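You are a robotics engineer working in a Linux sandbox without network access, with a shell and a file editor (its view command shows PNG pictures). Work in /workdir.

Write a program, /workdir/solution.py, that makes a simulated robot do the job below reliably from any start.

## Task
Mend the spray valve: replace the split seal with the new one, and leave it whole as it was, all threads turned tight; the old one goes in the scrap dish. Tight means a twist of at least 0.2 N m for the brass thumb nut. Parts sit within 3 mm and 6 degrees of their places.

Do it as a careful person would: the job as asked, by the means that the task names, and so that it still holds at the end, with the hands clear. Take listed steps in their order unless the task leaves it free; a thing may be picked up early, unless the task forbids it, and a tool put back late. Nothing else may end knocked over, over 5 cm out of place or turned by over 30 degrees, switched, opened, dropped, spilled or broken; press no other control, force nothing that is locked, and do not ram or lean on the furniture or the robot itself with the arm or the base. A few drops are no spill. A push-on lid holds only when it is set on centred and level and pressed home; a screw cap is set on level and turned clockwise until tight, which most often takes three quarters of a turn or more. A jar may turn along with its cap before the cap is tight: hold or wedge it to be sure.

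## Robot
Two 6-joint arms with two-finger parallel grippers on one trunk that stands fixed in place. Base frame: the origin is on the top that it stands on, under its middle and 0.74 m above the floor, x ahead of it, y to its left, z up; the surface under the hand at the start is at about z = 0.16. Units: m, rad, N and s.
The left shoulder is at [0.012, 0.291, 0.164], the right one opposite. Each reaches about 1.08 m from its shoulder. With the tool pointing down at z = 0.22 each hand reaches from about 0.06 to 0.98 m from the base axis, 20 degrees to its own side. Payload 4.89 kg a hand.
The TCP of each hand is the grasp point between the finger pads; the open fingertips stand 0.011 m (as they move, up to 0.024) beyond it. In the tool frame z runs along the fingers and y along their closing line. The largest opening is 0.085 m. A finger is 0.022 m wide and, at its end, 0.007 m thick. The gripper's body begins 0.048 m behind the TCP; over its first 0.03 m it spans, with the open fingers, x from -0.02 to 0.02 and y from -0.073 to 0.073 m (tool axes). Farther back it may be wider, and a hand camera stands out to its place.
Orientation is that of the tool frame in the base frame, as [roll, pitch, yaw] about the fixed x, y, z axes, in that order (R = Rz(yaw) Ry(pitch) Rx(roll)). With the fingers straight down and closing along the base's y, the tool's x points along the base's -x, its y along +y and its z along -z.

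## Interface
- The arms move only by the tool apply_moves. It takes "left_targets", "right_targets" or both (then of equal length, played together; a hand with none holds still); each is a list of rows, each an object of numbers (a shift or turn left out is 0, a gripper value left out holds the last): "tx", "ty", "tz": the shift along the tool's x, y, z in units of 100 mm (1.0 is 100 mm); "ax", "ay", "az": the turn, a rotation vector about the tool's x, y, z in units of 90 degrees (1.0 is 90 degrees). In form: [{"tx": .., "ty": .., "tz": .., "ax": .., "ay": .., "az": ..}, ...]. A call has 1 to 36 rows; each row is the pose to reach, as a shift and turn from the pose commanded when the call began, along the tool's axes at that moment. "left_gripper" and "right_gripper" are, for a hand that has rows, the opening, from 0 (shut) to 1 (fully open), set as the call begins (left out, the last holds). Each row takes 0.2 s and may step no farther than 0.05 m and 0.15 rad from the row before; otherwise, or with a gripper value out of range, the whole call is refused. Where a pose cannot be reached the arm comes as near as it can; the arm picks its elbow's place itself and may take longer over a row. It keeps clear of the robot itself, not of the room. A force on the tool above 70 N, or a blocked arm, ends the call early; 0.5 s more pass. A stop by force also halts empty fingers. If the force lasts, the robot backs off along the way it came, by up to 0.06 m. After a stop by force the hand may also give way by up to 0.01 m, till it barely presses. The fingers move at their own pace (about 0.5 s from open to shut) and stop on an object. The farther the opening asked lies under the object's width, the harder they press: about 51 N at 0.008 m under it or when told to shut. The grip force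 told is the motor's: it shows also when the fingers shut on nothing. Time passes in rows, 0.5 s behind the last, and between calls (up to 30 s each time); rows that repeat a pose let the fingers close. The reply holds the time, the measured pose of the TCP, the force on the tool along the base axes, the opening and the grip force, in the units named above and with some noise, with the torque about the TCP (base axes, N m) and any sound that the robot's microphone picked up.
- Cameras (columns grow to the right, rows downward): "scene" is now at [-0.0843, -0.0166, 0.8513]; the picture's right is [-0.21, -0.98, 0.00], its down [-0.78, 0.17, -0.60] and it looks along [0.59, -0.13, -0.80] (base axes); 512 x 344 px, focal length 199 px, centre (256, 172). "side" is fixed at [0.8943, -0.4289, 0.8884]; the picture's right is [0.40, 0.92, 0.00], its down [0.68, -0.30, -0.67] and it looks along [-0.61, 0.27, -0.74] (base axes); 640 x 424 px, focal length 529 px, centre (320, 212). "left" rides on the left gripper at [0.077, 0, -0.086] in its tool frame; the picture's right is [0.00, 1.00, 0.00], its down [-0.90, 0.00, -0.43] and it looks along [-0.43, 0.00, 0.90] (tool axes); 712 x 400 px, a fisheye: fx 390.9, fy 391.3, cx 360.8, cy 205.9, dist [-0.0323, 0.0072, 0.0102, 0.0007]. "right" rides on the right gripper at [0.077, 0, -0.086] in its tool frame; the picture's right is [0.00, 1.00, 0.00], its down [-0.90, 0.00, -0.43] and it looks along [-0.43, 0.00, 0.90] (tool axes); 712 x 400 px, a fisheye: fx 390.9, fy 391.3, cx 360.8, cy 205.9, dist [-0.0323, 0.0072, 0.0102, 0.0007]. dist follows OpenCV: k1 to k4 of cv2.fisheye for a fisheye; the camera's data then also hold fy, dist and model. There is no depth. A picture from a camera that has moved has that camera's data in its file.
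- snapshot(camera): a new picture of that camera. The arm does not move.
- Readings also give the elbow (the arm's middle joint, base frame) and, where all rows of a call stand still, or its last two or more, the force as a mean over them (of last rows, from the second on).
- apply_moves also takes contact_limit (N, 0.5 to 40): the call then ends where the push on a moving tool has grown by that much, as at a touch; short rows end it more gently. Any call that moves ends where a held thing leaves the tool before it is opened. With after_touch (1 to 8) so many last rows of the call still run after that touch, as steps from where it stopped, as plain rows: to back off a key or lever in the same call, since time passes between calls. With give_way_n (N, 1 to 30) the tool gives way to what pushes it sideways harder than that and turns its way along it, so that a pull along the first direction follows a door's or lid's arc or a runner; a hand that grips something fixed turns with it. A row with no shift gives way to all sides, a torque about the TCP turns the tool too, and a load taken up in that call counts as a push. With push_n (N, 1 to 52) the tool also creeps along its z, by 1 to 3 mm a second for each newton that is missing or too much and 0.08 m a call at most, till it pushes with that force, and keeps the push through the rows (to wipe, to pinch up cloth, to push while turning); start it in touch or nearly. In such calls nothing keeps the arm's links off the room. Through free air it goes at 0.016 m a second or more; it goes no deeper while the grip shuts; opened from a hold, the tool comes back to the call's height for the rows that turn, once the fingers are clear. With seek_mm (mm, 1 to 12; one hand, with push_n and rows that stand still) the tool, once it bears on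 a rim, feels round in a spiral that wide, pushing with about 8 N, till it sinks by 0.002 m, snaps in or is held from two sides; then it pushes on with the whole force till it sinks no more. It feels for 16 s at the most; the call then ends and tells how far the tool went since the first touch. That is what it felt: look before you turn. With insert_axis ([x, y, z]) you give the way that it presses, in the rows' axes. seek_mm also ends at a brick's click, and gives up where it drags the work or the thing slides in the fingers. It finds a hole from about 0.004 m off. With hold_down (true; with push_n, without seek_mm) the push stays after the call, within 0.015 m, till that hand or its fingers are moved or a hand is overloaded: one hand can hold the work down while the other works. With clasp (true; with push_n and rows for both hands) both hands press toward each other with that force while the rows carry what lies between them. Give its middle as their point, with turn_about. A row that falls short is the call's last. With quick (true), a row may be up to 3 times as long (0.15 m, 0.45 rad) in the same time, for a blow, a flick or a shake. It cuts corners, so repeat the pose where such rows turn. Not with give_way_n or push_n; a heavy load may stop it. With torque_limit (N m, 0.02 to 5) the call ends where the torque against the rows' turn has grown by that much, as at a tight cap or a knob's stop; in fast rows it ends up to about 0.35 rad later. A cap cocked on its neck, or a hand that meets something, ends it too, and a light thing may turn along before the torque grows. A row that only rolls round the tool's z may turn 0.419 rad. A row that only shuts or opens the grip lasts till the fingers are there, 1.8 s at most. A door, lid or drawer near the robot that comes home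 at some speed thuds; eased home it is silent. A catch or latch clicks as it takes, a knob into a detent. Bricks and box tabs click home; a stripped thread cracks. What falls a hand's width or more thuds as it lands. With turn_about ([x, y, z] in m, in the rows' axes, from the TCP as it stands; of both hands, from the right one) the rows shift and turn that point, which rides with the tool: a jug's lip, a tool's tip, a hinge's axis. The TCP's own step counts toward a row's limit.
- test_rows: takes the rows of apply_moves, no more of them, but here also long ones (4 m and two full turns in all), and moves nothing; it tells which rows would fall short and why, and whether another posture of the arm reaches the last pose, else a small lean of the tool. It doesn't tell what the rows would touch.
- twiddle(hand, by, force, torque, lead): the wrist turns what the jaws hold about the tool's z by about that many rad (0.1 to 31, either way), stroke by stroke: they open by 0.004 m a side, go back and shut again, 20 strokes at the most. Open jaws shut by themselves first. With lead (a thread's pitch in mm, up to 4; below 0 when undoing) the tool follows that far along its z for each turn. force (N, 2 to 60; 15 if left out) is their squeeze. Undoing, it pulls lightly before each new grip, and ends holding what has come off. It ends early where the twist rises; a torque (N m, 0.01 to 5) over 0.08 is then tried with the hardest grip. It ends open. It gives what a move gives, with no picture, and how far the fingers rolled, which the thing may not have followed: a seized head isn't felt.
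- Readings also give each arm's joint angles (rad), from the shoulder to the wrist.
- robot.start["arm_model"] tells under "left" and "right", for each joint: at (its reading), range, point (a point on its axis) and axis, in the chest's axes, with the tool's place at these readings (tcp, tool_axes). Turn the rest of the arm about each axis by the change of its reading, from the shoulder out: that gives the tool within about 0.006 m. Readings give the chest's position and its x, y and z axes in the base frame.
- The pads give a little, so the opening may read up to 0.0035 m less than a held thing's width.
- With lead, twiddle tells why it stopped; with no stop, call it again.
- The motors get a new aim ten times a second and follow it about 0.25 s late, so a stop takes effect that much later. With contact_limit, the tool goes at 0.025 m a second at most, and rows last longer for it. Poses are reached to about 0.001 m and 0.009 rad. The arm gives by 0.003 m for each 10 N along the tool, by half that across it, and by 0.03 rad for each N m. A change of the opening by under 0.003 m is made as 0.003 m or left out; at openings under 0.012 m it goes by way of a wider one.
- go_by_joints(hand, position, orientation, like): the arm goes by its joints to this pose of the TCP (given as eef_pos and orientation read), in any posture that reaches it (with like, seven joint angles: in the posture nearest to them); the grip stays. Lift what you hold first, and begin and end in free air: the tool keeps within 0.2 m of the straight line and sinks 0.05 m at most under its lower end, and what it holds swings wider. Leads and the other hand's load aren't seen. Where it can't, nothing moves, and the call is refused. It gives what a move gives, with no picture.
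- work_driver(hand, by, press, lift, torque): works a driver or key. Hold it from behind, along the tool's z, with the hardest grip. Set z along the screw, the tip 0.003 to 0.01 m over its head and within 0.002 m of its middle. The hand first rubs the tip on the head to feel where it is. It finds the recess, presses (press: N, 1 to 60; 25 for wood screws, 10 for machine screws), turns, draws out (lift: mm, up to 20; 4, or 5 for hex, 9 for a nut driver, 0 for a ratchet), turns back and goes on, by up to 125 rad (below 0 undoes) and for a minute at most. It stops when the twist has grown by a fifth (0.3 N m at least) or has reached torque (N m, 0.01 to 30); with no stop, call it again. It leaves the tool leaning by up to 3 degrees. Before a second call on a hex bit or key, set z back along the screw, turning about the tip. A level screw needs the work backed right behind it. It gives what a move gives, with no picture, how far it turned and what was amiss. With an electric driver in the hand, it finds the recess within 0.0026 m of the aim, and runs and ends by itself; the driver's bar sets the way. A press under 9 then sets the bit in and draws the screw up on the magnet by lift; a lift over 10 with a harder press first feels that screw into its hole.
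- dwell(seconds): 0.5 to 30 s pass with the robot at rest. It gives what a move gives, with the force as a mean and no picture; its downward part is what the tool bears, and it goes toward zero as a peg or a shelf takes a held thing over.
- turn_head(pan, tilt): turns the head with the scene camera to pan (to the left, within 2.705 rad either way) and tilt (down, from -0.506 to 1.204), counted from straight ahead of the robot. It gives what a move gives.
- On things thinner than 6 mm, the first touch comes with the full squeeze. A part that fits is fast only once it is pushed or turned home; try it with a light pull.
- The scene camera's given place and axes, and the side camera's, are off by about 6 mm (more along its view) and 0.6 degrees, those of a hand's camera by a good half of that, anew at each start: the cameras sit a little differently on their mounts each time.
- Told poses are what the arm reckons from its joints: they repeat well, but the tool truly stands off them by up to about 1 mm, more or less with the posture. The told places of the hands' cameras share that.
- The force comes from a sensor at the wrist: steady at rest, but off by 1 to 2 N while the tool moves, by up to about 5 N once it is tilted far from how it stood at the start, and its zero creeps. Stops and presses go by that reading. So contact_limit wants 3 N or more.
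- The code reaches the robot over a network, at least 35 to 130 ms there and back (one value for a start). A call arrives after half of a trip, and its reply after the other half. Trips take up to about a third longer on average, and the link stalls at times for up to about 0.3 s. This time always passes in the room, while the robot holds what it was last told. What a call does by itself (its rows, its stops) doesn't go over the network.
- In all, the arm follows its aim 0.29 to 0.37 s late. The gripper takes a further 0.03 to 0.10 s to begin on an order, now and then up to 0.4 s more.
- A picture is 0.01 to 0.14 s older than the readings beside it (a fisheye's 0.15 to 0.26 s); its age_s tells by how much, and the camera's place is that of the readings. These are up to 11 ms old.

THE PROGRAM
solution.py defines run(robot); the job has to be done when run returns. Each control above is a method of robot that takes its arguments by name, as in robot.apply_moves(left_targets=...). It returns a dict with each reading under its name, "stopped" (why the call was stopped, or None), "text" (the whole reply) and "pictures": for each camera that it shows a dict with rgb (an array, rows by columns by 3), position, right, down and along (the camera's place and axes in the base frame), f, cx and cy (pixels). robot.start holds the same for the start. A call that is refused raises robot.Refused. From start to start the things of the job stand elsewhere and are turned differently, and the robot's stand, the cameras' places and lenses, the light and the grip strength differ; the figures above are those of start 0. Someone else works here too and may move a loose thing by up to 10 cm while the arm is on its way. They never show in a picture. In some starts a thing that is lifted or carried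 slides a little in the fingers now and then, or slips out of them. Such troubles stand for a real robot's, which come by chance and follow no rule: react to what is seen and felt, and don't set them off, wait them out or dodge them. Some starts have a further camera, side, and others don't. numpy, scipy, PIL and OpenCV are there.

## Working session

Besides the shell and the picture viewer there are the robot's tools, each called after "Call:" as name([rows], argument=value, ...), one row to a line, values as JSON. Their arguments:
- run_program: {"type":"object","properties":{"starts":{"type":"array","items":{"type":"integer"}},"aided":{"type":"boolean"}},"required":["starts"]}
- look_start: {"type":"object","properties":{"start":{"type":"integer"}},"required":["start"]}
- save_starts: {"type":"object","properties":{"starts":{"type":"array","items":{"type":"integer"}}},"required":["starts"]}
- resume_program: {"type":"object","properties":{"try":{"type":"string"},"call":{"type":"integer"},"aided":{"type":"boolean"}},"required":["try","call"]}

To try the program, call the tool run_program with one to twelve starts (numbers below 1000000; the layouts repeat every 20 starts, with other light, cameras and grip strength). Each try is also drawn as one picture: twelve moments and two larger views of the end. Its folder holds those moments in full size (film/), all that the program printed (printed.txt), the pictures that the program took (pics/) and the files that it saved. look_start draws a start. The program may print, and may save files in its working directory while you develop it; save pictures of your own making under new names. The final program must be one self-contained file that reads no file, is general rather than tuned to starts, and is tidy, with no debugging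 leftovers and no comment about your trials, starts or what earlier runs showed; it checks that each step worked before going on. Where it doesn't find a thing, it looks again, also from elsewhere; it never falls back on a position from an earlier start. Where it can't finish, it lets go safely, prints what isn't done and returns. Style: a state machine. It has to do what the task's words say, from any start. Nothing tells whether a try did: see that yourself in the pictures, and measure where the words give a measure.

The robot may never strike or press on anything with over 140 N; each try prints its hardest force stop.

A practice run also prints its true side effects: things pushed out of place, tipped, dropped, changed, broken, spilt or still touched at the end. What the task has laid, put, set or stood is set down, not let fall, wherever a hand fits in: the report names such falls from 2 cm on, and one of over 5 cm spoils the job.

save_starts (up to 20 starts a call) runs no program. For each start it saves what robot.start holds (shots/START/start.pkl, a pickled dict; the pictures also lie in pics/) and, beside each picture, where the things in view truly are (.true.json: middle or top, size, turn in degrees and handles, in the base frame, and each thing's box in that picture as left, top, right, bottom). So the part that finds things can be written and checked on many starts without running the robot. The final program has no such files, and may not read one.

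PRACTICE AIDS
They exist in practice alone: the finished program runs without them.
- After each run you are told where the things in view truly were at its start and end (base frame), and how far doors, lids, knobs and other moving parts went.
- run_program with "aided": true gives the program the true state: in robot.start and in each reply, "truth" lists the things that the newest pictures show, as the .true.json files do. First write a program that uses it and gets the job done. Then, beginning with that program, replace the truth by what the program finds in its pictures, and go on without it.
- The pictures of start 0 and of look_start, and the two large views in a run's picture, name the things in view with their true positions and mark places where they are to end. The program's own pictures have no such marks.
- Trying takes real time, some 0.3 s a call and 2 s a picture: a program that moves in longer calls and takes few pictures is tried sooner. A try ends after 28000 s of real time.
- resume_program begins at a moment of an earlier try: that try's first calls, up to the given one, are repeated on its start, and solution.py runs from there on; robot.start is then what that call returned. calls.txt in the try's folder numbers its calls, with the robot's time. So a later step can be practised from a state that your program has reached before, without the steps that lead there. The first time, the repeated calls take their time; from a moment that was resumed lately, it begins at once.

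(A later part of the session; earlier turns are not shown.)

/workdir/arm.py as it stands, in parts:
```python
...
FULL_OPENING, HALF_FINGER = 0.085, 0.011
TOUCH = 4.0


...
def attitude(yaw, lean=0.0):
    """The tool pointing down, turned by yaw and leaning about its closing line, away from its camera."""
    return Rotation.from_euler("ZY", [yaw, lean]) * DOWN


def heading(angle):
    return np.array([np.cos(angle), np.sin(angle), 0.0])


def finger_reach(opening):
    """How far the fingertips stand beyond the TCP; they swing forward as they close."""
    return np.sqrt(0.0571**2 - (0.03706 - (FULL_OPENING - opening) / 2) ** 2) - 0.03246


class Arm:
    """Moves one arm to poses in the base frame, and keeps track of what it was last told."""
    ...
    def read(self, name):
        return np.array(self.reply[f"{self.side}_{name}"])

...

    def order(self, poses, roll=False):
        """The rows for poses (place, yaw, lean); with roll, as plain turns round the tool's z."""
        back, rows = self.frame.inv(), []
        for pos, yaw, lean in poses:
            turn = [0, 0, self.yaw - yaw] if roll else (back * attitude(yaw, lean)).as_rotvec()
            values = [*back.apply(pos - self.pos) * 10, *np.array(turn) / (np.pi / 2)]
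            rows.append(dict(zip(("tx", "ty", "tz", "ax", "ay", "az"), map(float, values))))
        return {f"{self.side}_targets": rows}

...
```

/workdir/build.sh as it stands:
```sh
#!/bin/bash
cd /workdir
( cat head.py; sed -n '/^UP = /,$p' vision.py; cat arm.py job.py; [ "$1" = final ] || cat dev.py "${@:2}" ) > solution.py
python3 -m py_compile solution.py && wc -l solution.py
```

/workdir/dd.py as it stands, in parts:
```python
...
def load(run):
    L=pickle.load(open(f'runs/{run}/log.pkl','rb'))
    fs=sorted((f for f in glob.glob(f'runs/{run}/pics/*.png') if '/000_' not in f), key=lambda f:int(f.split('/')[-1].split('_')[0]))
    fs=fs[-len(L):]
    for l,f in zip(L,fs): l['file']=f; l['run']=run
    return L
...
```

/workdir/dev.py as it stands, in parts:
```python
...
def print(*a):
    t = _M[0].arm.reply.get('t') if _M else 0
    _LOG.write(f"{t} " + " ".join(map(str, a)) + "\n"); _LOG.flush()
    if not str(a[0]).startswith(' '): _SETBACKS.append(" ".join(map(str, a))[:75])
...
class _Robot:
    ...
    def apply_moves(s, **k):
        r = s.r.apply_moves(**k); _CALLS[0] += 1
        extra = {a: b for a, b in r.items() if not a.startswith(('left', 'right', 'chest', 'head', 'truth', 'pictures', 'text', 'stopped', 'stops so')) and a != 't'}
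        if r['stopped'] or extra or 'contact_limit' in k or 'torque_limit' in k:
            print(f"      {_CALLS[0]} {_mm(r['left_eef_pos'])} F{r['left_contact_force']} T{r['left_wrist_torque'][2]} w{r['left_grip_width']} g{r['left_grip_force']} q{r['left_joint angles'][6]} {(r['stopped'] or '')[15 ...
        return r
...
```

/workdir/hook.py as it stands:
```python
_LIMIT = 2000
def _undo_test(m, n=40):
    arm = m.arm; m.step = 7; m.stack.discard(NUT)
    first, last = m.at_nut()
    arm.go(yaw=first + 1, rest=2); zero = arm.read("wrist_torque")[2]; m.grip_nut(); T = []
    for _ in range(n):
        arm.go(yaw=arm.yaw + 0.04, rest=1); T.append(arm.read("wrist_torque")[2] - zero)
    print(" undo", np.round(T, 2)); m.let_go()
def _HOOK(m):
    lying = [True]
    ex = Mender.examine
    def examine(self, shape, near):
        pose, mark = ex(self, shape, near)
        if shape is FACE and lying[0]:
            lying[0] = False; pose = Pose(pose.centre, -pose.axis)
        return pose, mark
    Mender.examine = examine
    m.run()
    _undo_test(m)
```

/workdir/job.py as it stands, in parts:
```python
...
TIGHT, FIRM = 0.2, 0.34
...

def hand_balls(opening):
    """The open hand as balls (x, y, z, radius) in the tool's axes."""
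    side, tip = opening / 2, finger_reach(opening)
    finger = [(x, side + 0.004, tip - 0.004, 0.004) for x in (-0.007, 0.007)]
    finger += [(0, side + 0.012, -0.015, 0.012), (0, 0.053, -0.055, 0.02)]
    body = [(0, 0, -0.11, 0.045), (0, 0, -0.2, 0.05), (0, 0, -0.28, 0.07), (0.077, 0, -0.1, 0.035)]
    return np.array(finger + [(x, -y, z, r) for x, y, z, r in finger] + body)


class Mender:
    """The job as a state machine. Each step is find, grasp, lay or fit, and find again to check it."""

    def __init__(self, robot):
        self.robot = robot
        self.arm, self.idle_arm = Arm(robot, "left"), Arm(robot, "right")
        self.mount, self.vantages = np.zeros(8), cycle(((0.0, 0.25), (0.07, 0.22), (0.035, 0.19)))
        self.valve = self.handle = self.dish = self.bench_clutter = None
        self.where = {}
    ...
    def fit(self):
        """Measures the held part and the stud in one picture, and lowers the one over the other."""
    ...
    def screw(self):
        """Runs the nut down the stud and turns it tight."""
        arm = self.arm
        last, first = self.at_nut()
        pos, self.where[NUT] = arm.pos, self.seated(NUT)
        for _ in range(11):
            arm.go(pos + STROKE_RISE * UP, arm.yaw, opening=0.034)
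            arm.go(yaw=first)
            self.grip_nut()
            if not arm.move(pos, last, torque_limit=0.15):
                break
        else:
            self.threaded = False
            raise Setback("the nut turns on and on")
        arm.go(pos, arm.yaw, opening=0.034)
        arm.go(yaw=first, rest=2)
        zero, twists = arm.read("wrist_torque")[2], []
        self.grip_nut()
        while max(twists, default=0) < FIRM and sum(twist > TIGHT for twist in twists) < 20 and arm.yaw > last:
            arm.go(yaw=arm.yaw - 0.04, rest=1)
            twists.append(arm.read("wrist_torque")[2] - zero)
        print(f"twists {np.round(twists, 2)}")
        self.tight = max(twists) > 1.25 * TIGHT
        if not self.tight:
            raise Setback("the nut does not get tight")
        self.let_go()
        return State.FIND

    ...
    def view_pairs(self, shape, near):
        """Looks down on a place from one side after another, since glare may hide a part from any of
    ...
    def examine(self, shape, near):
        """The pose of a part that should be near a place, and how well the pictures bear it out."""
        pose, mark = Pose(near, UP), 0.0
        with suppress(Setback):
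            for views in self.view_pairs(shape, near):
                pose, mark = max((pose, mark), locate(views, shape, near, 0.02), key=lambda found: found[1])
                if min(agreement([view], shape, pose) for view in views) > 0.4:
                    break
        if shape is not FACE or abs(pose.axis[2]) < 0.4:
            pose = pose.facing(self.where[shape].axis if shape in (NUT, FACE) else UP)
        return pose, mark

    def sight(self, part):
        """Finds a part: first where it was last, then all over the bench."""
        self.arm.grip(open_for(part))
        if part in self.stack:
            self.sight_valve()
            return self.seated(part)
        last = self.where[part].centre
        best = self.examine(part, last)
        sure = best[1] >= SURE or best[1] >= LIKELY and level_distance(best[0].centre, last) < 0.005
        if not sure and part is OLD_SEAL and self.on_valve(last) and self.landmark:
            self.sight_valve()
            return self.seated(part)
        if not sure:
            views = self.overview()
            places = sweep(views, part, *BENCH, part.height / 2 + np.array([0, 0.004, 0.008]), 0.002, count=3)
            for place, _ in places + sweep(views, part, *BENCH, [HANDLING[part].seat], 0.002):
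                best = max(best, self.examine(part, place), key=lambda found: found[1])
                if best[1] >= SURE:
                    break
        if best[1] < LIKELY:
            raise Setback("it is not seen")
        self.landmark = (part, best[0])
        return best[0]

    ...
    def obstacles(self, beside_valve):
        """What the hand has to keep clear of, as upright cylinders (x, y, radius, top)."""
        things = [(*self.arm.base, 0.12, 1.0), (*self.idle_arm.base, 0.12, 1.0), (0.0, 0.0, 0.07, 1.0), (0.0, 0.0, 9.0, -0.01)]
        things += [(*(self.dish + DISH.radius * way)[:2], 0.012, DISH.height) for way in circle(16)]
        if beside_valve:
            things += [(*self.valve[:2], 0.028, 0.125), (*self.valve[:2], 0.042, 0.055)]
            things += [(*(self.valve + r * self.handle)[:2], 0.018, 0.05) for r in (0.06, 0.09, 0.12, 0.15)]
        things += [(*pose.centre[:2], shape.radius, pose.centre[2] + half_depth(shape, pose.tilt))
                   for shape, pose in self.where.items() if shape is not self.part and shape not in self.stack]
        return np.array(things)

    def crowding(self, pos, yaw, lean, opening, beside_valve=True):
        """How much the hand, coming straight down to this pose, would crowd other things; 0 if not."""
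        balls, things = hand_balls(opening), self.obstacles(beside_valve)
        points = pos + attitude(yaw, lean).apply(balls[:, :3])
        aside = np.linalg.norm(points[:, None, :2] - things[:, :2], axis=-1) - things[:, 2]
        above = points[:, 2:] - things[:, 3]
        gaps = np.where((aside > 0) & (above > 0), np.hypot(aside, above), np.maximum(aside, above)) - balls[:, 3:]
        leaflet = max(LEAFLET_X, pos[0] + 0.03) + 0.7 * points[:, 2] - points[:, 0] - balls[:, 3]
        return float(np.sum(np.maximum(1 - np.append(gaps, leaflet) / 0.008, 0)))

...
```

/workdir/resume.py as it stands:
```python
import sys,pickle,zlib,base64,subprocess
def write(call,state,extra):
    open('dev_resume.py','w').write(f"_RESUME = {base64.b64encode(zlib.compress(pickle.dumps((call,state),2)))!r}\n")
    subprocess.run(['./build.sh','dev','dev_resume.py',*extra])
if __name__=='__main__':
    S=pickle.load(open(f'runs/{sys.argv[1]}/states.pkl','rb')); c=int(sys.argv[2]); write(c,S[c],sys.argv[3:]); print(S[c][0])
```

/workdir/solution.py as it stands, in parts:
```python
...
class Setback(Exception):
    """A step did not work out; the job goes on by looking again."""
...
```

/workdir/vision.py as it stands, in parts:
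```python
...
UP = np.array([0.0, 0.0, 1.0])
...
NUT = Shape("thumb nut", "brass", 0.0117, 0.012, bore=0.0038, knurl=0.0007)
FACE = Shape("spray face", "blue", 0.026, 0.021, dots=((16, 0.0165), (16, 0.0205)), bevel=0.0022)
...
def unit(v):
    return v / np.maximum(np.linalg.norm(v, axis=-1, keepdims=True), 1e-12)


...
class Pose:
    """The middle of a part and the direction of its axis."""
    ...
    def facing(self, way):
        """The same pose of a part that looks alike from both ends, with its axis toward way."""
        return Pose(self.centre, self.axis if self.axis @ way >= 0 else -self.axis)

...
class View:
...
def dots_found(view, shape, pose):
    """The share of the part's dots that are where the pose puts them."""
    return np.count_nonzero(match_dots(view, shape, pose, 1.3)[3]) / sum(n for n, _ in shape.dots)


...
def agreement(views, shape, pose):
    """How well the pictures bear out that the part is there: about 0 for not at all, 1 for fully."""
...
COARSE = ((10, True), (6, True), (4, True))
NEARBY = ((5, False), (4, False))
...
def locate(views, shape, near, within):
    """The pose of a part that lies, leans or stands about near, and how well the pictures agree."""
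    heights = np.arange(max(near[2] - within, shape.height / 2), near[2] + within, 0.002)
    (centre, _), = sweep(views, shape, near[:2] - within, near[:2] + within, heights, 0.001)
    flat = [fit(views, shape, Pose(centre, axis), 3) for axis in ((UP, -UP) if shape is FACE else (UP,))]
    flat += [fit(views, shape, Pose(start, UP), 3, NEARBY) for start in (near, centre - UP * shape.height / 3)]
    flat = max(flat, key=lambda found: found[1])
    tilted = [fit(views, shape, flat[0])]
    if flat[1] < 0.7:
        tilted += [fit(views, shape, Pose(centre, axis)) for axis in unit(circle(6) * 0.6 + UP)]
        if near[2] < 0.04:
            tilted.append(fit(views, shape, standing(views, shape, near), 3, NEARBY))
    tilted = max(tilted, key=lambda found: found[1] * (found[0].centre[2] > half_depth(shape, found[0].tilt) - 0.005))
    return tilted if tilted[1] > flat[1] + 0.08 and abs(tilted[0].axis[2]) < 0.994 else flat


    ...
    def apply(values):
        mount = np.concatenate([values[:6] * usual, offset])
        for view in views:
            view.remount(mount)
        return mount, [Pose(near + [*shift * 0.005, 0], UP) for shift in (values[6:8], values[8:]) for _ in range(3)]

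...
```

```bash
cd /workdir; python3 - <<'E'
s=open('vision.py').read()
s=s.replace('''    flat = [fit(views, shape, Pose(centre, axis), 3) for axis in ((UP, -UP) if shape is FACE else (UP,))]
    flat += [fit(views, shape, Pose(start, UP), 3, NEARBY) for start in (near, centre - UP * shape.height / 3)]
    flat = max(flat, key=lambda found: found[1])
''','''    starts = ((centre, COARSE), (near, NEARBY), (centre - UP * shape.height / 3, NEARBY))
    flat = max((fit(views, shape, Pose(start, UP), 3, first) for start, first in starts), key=lambda found: found[1])
''')
open('vision.py','w').write(s)

s=open('job.py').read()
old=s[s.index('        pose, mark = Pose(near, UP), 0.0\n'):s.index('    def sight(self, part):')]
new='''        pose, mark, dotted = Pose(near, UP), 0.0, False
        with suppress(Setback):
            for views in self.view_pairs(shape, near):
                pose, mark = max((pose, mark), locate(views, shape, near, 0.02), key=lambda found: found[1])
                dotted |= shape is FACE and max(dots_found(view, FACE, pose.facing(UP)) for view in views) > 0.35
                if min(agreement([view], shape, pose) for view in views) > 0.4:
                    break
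        if shape is FACE and abs(pose.axis[2]) > 0.5:
            return pose.facing(UP if dotted else -UP), mark
        return pose.facing(self.where[shape].axis if shape in (NUT, FACE) else UP), mark

'''
s=s.replace(old,new)
s=s.replace('''        """The pose of a part that should be near a place, and how well the pictures bear it out."""''','''        """The pose of a part that should be near a place, and how well the pictures bear it out. The
        spray face shows its top by its dots; other parts are taken to face the way they did."""''')
# move hand_balls to the arm
old=s[s.index('def hand_balls(opening):'):s.index('class Mender:')]
s=s.replace(old,'')
s=s.replace('''        balls, things = hand_balls(opening), self.obstacles(beside_valve)
        points = pos + attitude(yaw, lean).apply(balls[:, :3])
''','''        (points, radii), things = self.arm.bulk(pos, yaw, lean, opening), self.obstacles(beside_valve)
''')
s=s.replace("np.maximum(aside, above)) - balls[:, 3:]","np.maximum(aside, above)) - radii[:, None]")
s=s.replace("- points[:, 0] - balls[:, 3]","- points[:, 0] - radii")
s=s.replace('"""How much the hand, coming straight down','"""How much the arm, coming straight down')
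open('job.py','w').write(s)

s=open('arm.py').read()
s=s.replace('''    def order(self''','''    def bulk(self, pos, yaw, lean, opening):
        """The hand, wrist and forearm's end at this pose, as balls: their middles and radii."""
        side, tip, turn = opening / 2, finger_reach(opening), attitude(yaw, lean)
        finger = [(x, side + 0.004, tip - 0.004, 0.004) for x in (-0.007, 0.007)]
        finger += [(0, side + 0.012, -0.015, 0.012), (0, 0.053, -0.055, 0.02)]
        body = [(0.077, 0, -0.1, 0.035), (0, 0, -0.11, 0.045), (0, 0, -0.2, 0.05), (0, 0, -0.28, 0.07)]
        hand = np.array(finger + [(x, -y, z, r) for x, y, z, r in finger] + body)
        wrist = pos - turn.apply([0, 0, WRIST_BACK])
        out = wrist[:2] - self.base
        bearing = np.arctan2(out[1], out[0]) + np.arcsin(min(WRIST_ASIDE / np.linalg.norm(out), 1))
        across = heading(bearing + np.pi / 2)
        joint = wrist + WRIST_LINK * unit(np.cross(across, turn.apply([0, 0, 1])))
        links = [joint, joint + WRIST_ASIDE * across, joint + WRIST_ASIDE * across - 0.1 * heading(bearing)]
        return np.vstack([pos + turn.apply(hand[:, :3]), links]), np.append(hand[:, 3], [0.07, 0.07, 0.06])

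    def order(self''')
s=s.replace("TOUCH = 4.0\n","WRIST_BACK, WRIST_LINK, WRIST_ASIDE = 0.242, 0.1, 0.134\nTOUCH = 4.0\n")
open('arm.py','w').write(s)
E
grep -n "leaflet" runs/0[12]*_start*/printed.txt | head -3; python3 - <<'E'
import json,glob
for k in range(20):
    for f in glob.glob(f'/workdir/shots/{k}/pics/*scene.true.json'):
        d=json.load(open(f)); d=d if isinstance(d,list) else d.get('things',d)
        for t in d:
            if 'leaflet' in t['name']: print(k,{a:b for a,b in t.items() if a not in('name','box')})
E
```

```text
0 {'centre': [0.519, -0.076, 0.133], 'size': [0.42, 0.193, 0.265], 'yaw': -90.0, 'tilt': 0, 'foot_top_z': [0.0, 0.265]}
1 {'centre': [0.574, -0.093, 0.133], 'size': [0.42, 0.193, 0.265], 'yaw': -83.0, 'tilt': 0, 'foot_top_z': [0.0, 0.265]}
2 {'centre': [0.519, -0.137, 0.133], 'size': [0.42, 0.193, 0.265], 'yaw': -85.0, 'tilt': 0, 'foot_top_z': [0.0, 0.265]}
3 {'centre': [0.573, -0.049, 0.133], 'size': [0.42, 0.193, 0.265], 'yaw': -87.0, 'tilt': 0, 'foot_top_z': [0.0, 0.265]}
4 {'centre': [0.552, -0.105, 0.133], 'size': [0.42, 0.193, 0.265], 'yaw': -93.0, 'tilt': 0, 'foot_top_z': [0.0, 0.265]}
5 {'centre': [0.516, -0.086, 0.133], 'size': [0.42, 0.193, 0.265], 'yaw': -85.0, 'tilt': 0, 'foot_top_z': [0.0, 0.265]}
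6 {'centre': [0.572, -0.14, 0.133], 'size': [0.42, 0.193, 0.265], 'yaw': -89.0, 'tilt': 0, 'foot_top_z': [0.0, 0.265]}
7 {'centre': [0.544, -0.091, 0.133], 'size': [0.42, 0.193, 0.265], 'yaw': -90.0, 'tilt': 0, 'foot_top_z': [0.0, 0.265]}
8 {'centre': [0.464, -0.15, 0.133], 'size': [0.42, 0.193, 0.265], 'yaw': -89.0, 'tilt': 0, 'foot_top_z': [0.0, 0.265]}
9 {'centre': [0.514, -0.049, 0.133], 'size': [0.42, 0.193, 0.265], 'yaw': -88.0, 'tilt': 0, 'foot_top_z': [0.0, 0.265]}
10 {'centre': [0.555, 0.066, 0.133], 'size': [0.42, 0.193, 0.265], 'yaw': -86.0, 'tilt': 0, 'foot_top_z': [0.0, 0.265]}
11 {'centre': [0.543, -0.114, 0.133], 'size': [0.42, 0.193, 0.265], 'yaw': -92.0, 'tilt': 0, 'foot_top_z': [0.0, 0.265]}
12 {'centre': [0.528, 0.063, 0.133], 'size': [0.42, 0.193, 0.265], 'yaw': -89.0, 'tilt': 0, 'foot_top_z': [0.0, 0.265]}
13 {'centre': [0.556, -0.164, 0.133], 'size': [0.42, 0.193, 0.265], 'yaw': -94.0, 'tilt': 0, 'foot_top_z': [0.0, 0.265]}
14 {'centre': [0.566, -0.024, 0.133], 'size': [0.42, 0.193, 0.265], 'yaw': -84.0, 'tilt': 0, 'foot_top_z': [0.0, 0.265]}
15 {'centre': [0.554, -0.033, 0.133], 'size': [0.42, 0.193, 0.265], 'yaw': -91.0, 'tilt': 0, 'foot_top_z': [0.0, 0.265]}
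16 {'centre': [0.563, -0.107, 0.133], 'size': [0.42, 0.193, 0.265], 'yaw': -89.0, 'tilt': 0, 'foot_top_z': [0.0, 0.265]}
17 {'centre': [0.568, -0.124, 0.133], 'size': [0.42, 0.193, 0.265], 'yaw': -93.0, 'tilt': 0, 'foot_top_z': [0.0, 0.265]}
18 {'centre': [0.507, -0.085, 0.133], 'size': [0.42, 0.193, 0.265], 'yaw': -95.0, 'tilt': 0, 'foot_top_z': [0.0, 0.265]}
19 {'centre': [0.56, -0.151, 0.133], 'size': [0.42, 0.193, 0.265], 'yaw': -91.0, 'tilt': 0, 'foot_top_z': [0.0, 0.265]}
```

```bash
cd /workdir; ls runs/023_start14/film; grep -i "forearm\|leant" runs/023_start14/printed.txt runs/023_start14/calls.txt | head; python3 - <<'E'
import cv2,glob,numpy as np
fs=sorted(glob.glob('runs/023_start14/film/*'))
a=[cv2.imread(f) for f in fs[4:6]]
print(fs[4:6],a[0].shape)
cv2.imwrite('v/f.png',np.hstack([cv2.resize(x,None,fx=1.3,fy=1.3) for x in a]))
E
```

```text
00_248s.png
01_277s.png
02_308s.png
03_346s.png
04_387s.png
05_432s.png
06_515s.png
07_575s.png
08_638s.png
09_709s.png
10_789s.png
11_869s.png
['runs/023_start14/film/04_387s.png', 'runs/023_start14/film/05_432s.png'] (400, 640, 3)
```

View /workdir/v/f.png

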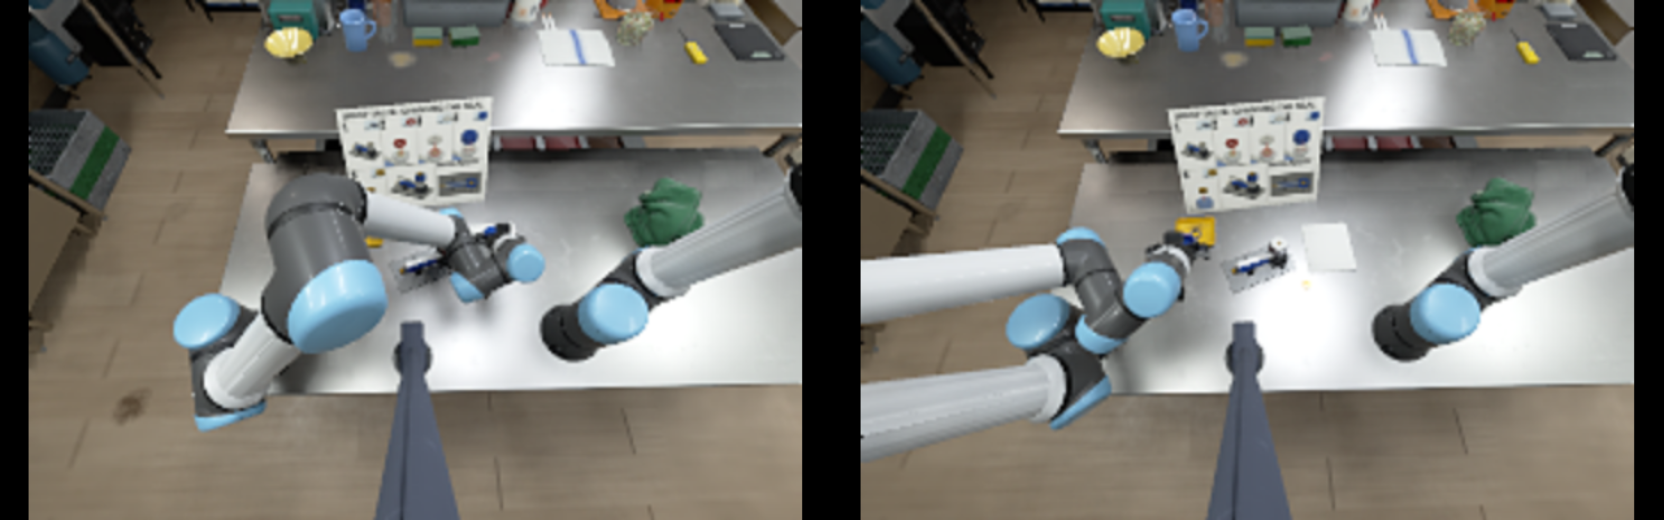

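```bash
cd /workdir; python3 - <<'E'
s=open('arm.py').read()
s=s.replace("[0.07, 0.07, 0.06]","[0.075, 0.085, 0.06]")
open('arm.py','w').write(s)
s=open('job.py').read()
s=s.replace('''        things = [(*self.arm.base, 0.12, 1.0), (*self.idle_arm.base, 0.12, 1.0), (0.0, 0.0, 0.07, 1.0), (0.0, 0.0, 9.0, -0.01)]
        things += [(*(self.dish''','''        things = [(0.0, 0.0, 9.0, -0.01)]
        things += [(*(self.dish''')
s=s.replace('"""What the hand has to keep clear of, as upright cylinders (x, y, radius, top)."""','"""The bench and the things on it, as upright cylinders (x, y, radius, top)."""')
open('job.py','w').write(s)
s=open('dev.py').read()
s=s.replace("'stopped', 'stops so'))","'stopped', 'stops so', 'hardest press'))")
open('dev.py','w').write(s)
E
sed -i 's/^    _undo_test(m)//' hook.py
python3 resume.py 017_start14 223 hook.py
python3 - <<'E'
import numpy as np, solution as S
class R: start={'arm_model':{'left':{'point':[[.06,.42,0]]}},'left_eef_pos':[.3,0,.2],'left_orientation':[3.14,0,3.14],'left_joint angles':[0]*7}
a=S.Arm(R,'left'); p,r=a.bulk(np.array([.3527,-.2896,.0605]),-.4,-.72,.05); print(np.round(p[-3:],3))
E
```

```text
1363 solution.py
find
[[ 0.171 -0.151  0.188]
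 [ 0.293 -0.096  0.188]
 [ 0.252 -0.005  0.188]]
```

Call:
resume_program(try="017_start14", call=223, aided=true)

```text
start 14: the program ran to its end; ended at 834 s after 303 calls; force stops 0; side effects: none; picture: runs/024_start14/film.png
truly, at the start (base frame, m): clamped spray valve middle [0.261, -0.046, 0.059], turned -68.0 degrees; new seal middle [0.289, -0.286, 0.013], turned 138.0 degrees; spray face middle [0.281, -0.097, 0.1], turned -68.0 degrees; brass thumb nut middle [0.281, -0.097, 0.117], turned -68.0 degrees; spv scrap top [0.37, 0.144, 0.004], turned -88.0 degrees; spray valve leaflet middle [0.566, -0.024, 0.133], turned -84.0 degrees; spares board middle [0.321, -0.258, 0.004], turned -87.0 degrees; scrap dish middle [0.37, 0.144, 0.013], turned -88.0 degrees; green t-shirt middle [0.392, -0.777, 0.044], its own corners (two of the hem, then the upper outer ends) [[0.297, -0.787, 0.005], [0.402, -0.758, 0.002], [0.312, -0.907, 0.012], [0.322, -0.717, 0.001]], the middle of its top edge [0.503, -0.81, 0.005], 12% lying open
truly, at the end (base frame, m): clamped spray valve middle [0.261, -0.046, 0.059], turned -68.0 degrees; new seal middle [0.281, -0.096, 0.094], turned 140.0 degrees; diffuser middle [0.281, -0.096, 0.103], turned -71.0 degrees; spray face middle [0.282, -0.097, 0.101], turned -77.0 degrees; brass thumb nut middle [0.281, -0.097, 0.117], turned -159.0 degrees; split seal middle [0.37, 0.145, 0.009], turned -72.0 degrees; spv scrap top [0.37, 0.144, 0.004], turned -88.0 degrees; scrap dish middle [0.37, 0.144, 0.013], turned -88.0 degrees; spray valve leaflet middle [0.566, -0.024, 0.133], turned -84.0 degrees
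twists [0.13 0.07 0.21 0.21 0.26 0.33 0.4 ] | The valve is mended and the split seal is in the dish.
```

```bash
cd /workdir; cat runs/024_start14/log.txt | cut -c1-170 | sed -n 1,90p
```

```text
347.7  == find spray face call 223
354.9    examine [349.0 -239.1 18.0] -> [349.0 -239.0 17.9] t0 mark 0.87 true [350.0 -239.0 18.0] t0 pic 229
354.9  == grasp spray face call 229
354.9       test left hand would fall short: row 4, 5, 6, 7, 8, 9, 10, 11, 12, 13, 14, 15, 16 (row 4: joint 6 at its end (1 is at the sho
354.9    plan [343.0 -244.5 30.6] [-2.4   0.87 -0.72]
363.8       235 [343.4 -244.9 31.1] F[-2.1, 0.3, 0.8] T-0.17 w0.0696 g0.0 q-1.004  
372.1    close spray face [0.2 -0.0 -0.3] mark 0.75
372.1    close spray face [0.2 -0.0 -0.3] mark 0.75
373.1       239 [343.3 -245.2 66.5] F[-1.9, -0.1, -0.1] T-0.15 w0.0512 g18.1 q-1.009  
379.8  == lay spray face call 241
379.8    park [340.0 -250.0 10.5] 0.40
384.9       244 [327.6 -255.2 42.6] F[-1.9, -0.5, 1.4] T-0.05 w0.0504 g18.4 q1.642 31 (left hand): the force on the to 
394.7  == find spray face call 246
402.4    examine [340.4 -250.3 34.7] -> [339.1 -246.7 33.2] t90 mark 0.48 true [341.0 -247.0 34.0] t90 pic 252
402.4  == grasp spray face call 252
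402.4    plan [345.3 -244.2 45.5] [ 0.39  0.5  -0.72]
408.0       256 [345.4 -243.4 45.9] F[0.6, -1.2, 1.2] T-0.05 w0.0696 g0.1 q1.168  
415.3    close spray face [-1.1 -0.8 0.4] mark 0.36
415.3    close spray face [2.6 0.7 0.3] mark 0.55
416.9       260 [345.4 -243.4 80.5] F[0.6, -1.7, 0.2] T-0.09 w0.0508 g18.6 q1.168  
423.0  == lay spray face call 262
423.0       test left hand would fall short: row 5, 6, 7, 8 (row 5: the arm would meet the robot's body; short by 0.037 m and 0.0 rad; an
423.0       test left hand would fall short: row 6, 7, 8 (row 6: the arm would meet the robot's body; short by 0.037 m and 0.0 rad; anoth
423.0       test left hand would fall short: row 5, 6, 7, 8 (row 5: the arm would meet the robot's body; short by 0.01 m and 0.0 rad; ano
423.0       test left hand would fall short: row 4, 5, 6, 7, 8 (row 4: the arm would meet the robot's body; short by 0.022 m and 0.035 ra
423.0    park [250.0 140.0 10.5] -0.00
426.1       269 [240.7 140.6 28.4] F[-1.5, -0.3, 0.5] T0.01 w0.0508 g18.5 q0.86 32 (left hand): the force on the to 
436.6  == find spray face call 271
444.9    examine [250.2 140.0 17.2] -> [248.9 141.2 10.7] t180 mark 0.74 true [341.0 -247.0 34.0] t90 pic 277
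444.9  == grasp spray face call 277
444.9    plan [242.9 135.7 23.4] [-2.4   0.87 -0.72]
453.7       282 [243.3 136.6 23.2] F[-2.2, -0.2, 0.9] T-0.14 w0.0688 g0.0 q-1.127  
462.2    close spray face [0.0 0.0 -0.4] mark 0.73
462.2    close spray face [-0.0 -0.0 -0.3] mark 0.72
463.2       286 [243.2 137.0 58.0] F[-2.0, -0.4, 0.3] T-0.13 w0.052 g19.6 q-1.138  
470.1  == lay spray face call 288
470.1       test left hand would fall short: row 4, 5, 6, 7, 8 (row 4: the arm would meet the robot's body; short by 0.028 m and 0.314 ra
470.1       test left hand would fall short: row 4, 5, 6, 7, 8 (row 4: the arm would meet the robot's body; short by 0.034 m and 0.349 ra
470.1       test left hand would fall short: row 4, 5, 6, 7, 8 (row 4: the arm would meet the robot's body; short by 0.039 m and 0.367 ra
470.1       test left hand would fall short: row 4, 5, 6, 7, 8 (row 4: the arm would meet the robot's body; short by 0.003 m and 0.035 ra
470.1       test left hand would fall short: row 4, 5, 6, 7, 8 (row 4: the arm would meet the robot's body; short by 0.047 m and 0.593 ra
470.1       test left hand would fall short: row 3, 4, 5, 6, 7, 8 (row 3: the arm would meet the robot's body; short by 0.012 m and 0.541
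470.1       test left hand would fall short: row 3, 4, 5, 6, 7, 8 (row 3: the arm would meet the robot's body; short by 0.007 m and 0.244
470.1       test left hand would fall short: row 4, 5, 6, 7, 8 (row 4: the arm would meet the robot's body; short by 0.049 m and 0.436 ra
470.1       test left hand would fall short: row 4, 5, 6, 7, 8 (row 4: the arm would meet the robot's body; short by 0.054 m and 0.628 ra
470.1       test left hand would fall short: row 4, 5, 6, 7, 8 (row 4: the arm would meet the robot's body; short by 0.008 m and 0.07 rad
470.1       test left hand would fall short: row 2, 3, 4, 5, 6, 7, 8 (row 2: the arm would meet the robot's body; short by 0.009 m and 0.
470.1       test left hand would fall short: row 4, 5, 6, 7, 8 (row 4: the arm would meet the robot's body; short by 0.05 m and 0.454 rad
470.1       test left hand would fall short: row 2, 3, 4, 5, 6, 7, 8 (row 2: the arm would meet the robot's body; short by 0.014 m and 0.
470.1       test left hand would fall short: row 4, 5, 6, 7, 8 (row 4: the arm would meet the robot's body; short by 0.057 m and 0.611 ra
470.1       test left hand would fall short: row 4, 5, 6, 7, 8 (row 4: the arm would meet the robot's body; short by 0.012 m and 0.087 ra
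470.1       test left hand would fall short: row 2, 3, 4, 5, 6, 7, 8 (row 2: the arm would meet the robot's body; short by 0.011 m and 0.
470.1       test left hand would fall short: row 4, 5, 6, 7, 8 (row 4: the arm would meet the robot's body; short by 0.053 m and 0.471 ra
470.1       test left hand would fall short: row 2, 3, 4, 5, 6, 7, 8 (row 2: the arm would meet the robot's body; short by 0.014 m and 0.
470.1       test left hand would fall short: row 2, 3, 4, 5, 6, 7, 8 (row 2: the arm would meet the robot's body; short by 0.018 m and 0.
470.1       test left hand would fall short: row 4, 5, 6, 7, 8 (row 4: joint 6 at its end (1 is at the shoulder); short by 0.013 m and 1.
470.1    park [160.0 -60.0 10.5] -0.80
474.4       311 [150.1 -50.6 32.8] F[-0.5, -0.9, 0.7] T0.08 w0.052 g18.5 q0.34 32 (left hand): the force on the to 
484.8  == find spray face call 313
505.7    examine [159.5 -59.4 25.8] -> [150.9 -64.0 24.8] t95 mark 0.55 true [153.0 -66.0 26.0] t87 pic 324
536.5    examine [148.0 -64.0 18.5] -> [151.4 -64.5 24.3] t94 mark 0.59 true [153.0 -66.0 26.0] t87 pic 346
559.0    examine [246.0 -34.0 10.5] -> [241.0 -13.8 43.3] t68 mark 0.30 true [153.0 -66.0 26.0] t87 pic 356
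583.8    examine [264.0 -78.0 10.5] -> [260.0 -55.4 4.5] t180 mark 0.03 true [153.0 -66.0 26.0] t87 pic 366
607.2    examine [182.0 8.0 100.5] -> [216.4 -14.4 90.8] t61 mark 0.11 true [153.0 -66.0 26.0] t87 pic 376
607.2  == grasp spray face call 376
607.2    plan [156.3 -69.1 36.6] [-0.76  0.5  -0.72]
612.8       380 [155.9 -69.2 36.7] F[-0.9, -0.8, 1.1] T-0.04 w0.0688 g0.1 q0.246  
620.4    close spray face [0.4 -0.6 0.1] mark 0.38
620.4    close spray face [0.3 -0.5 0.1] mark 0.38
622.0       384 [155.9 -68.8 71.5] F[-0.9, -1.0, 0.3] T-0.07 w0.0516 g18.7 q0.243  
628.1  == lay spray face call 386
628.1       test left hand would fall short: row 3, 4, 5, 6, 7, 8 (row 3: the arm would meet the robot's body; short by 0.007 m and 0.122
628.1       test left hand would fall short: row 2, 3, 4, 5, 6, 7, 8 (row 2: the arm would meet the robot's body; short by 0.005 m and 0.
628.1       test left hand would fall short: row 5, 6, 7, 8 (row 5: the arm would meet the robot's body; short by 0.021 m and 0.0 rad; no
628.1       test left hand would fall short: row 2, 3, 4, 5, 6, 7, 8 (row 2: the arm would meet the robot's body; short by 0.005 m and 0.
628.1       test left hand would fall short: row 4, 5, 6, 7, 8 (row 4: the arm would meet the robot's body; short by 0.041 m and 0.087 ra
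628.1       test left hand would fall short: row 2, 3, 4, 5, 6, 7, 8 (row 2: the arm would meet the robot's body; short by 0.006 m and 0.
628.1       test left hand would fall short: row 4, 5, 6, 7, 8 (row 4: the arm would meet the robot's body; short by 0.02 m and 0.052 rad
628.1       test left hand would fall short: row 4, 5, 6, 7, 8 (row 4: the arm would meet the robot's body; short by 0.066 m and 0.14 rad
628.1       test left hand would fall short: row 4, 5, 6, 7, 8 (row 4: the arm would meet the robot's body; short by 0.044 m and 0.105 ra
628.1       test left hand would fall short: row 4, 5, 6, 7, 8 (row 4: the arm would meet the robot's body; short by 0.075 m and 0.157 ra
628.1       test left hand would fall short: row 4, 5, 6, 7, 8 (row 4: the arm would meet the robot's body; short by 0.009 m and 0.017 ra
628.1       test left hand would fall short: row 6, 7, 8 (row 6: the arm would meet the robot's body; short by 0.027 m and 0.0 rad; no cl
628.1       test left hand would fall short: row 4, 5, 6, 7, 8 (row 4: the arm would meet the robot's body; short by 0.005 m and 0.017 ra
628.1       test left hand would fall short: row 4, 5, 6, 7, 8 (row 4: the arm would meet the robot's body; short by 0.027 m and 0.07 rad
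628.1       test left hand would fall short: row 2, 3, 4, 5, 6, 7, 8 (row 2: the arm would meet the robot's body; short by 0.01 m and 0.2
628.1    park [170.0 -110.0 10.5] -0.80
629.8       404 [163.7 -103.0 26.0] F[-0.4, -0.6, 1.2] T0.06 w0.0516 g18.4 q0.356 32 (left hand): the force on the to 
639.8  == find spray face call 406
647.2    examine [170.7 -109.7 15.4] -> [171.9 -111.1 9.4] t0 mark 0.92 true [173.0 -112.0 10.0] t0 pic 412
```

```bash
cd /workdir; python3 - <<'E'
s=open('job.py').read()
s=s.replace('''        print(f"twists {np.round(twists, 2)}")
        self.tight = max(twists) > 1.25 * TIGHT
        if not self.tight:
            raise Setback("the nut does not get tight")
''','''        self.tight = max(twists) > 1.25 * TIGHT
        if not self.tight:
            raise Setback("the nut does not get tight")
        print(f"The nut is tightened to {max(twists):.2f} N m.")
''')
open('job.py','w').write(s)
E
./build.sh dev; python3 -m pyflakes solution.py 2>&1 | head
```

```text
1343 solution.py
python3.13: No module named pyflakes
```

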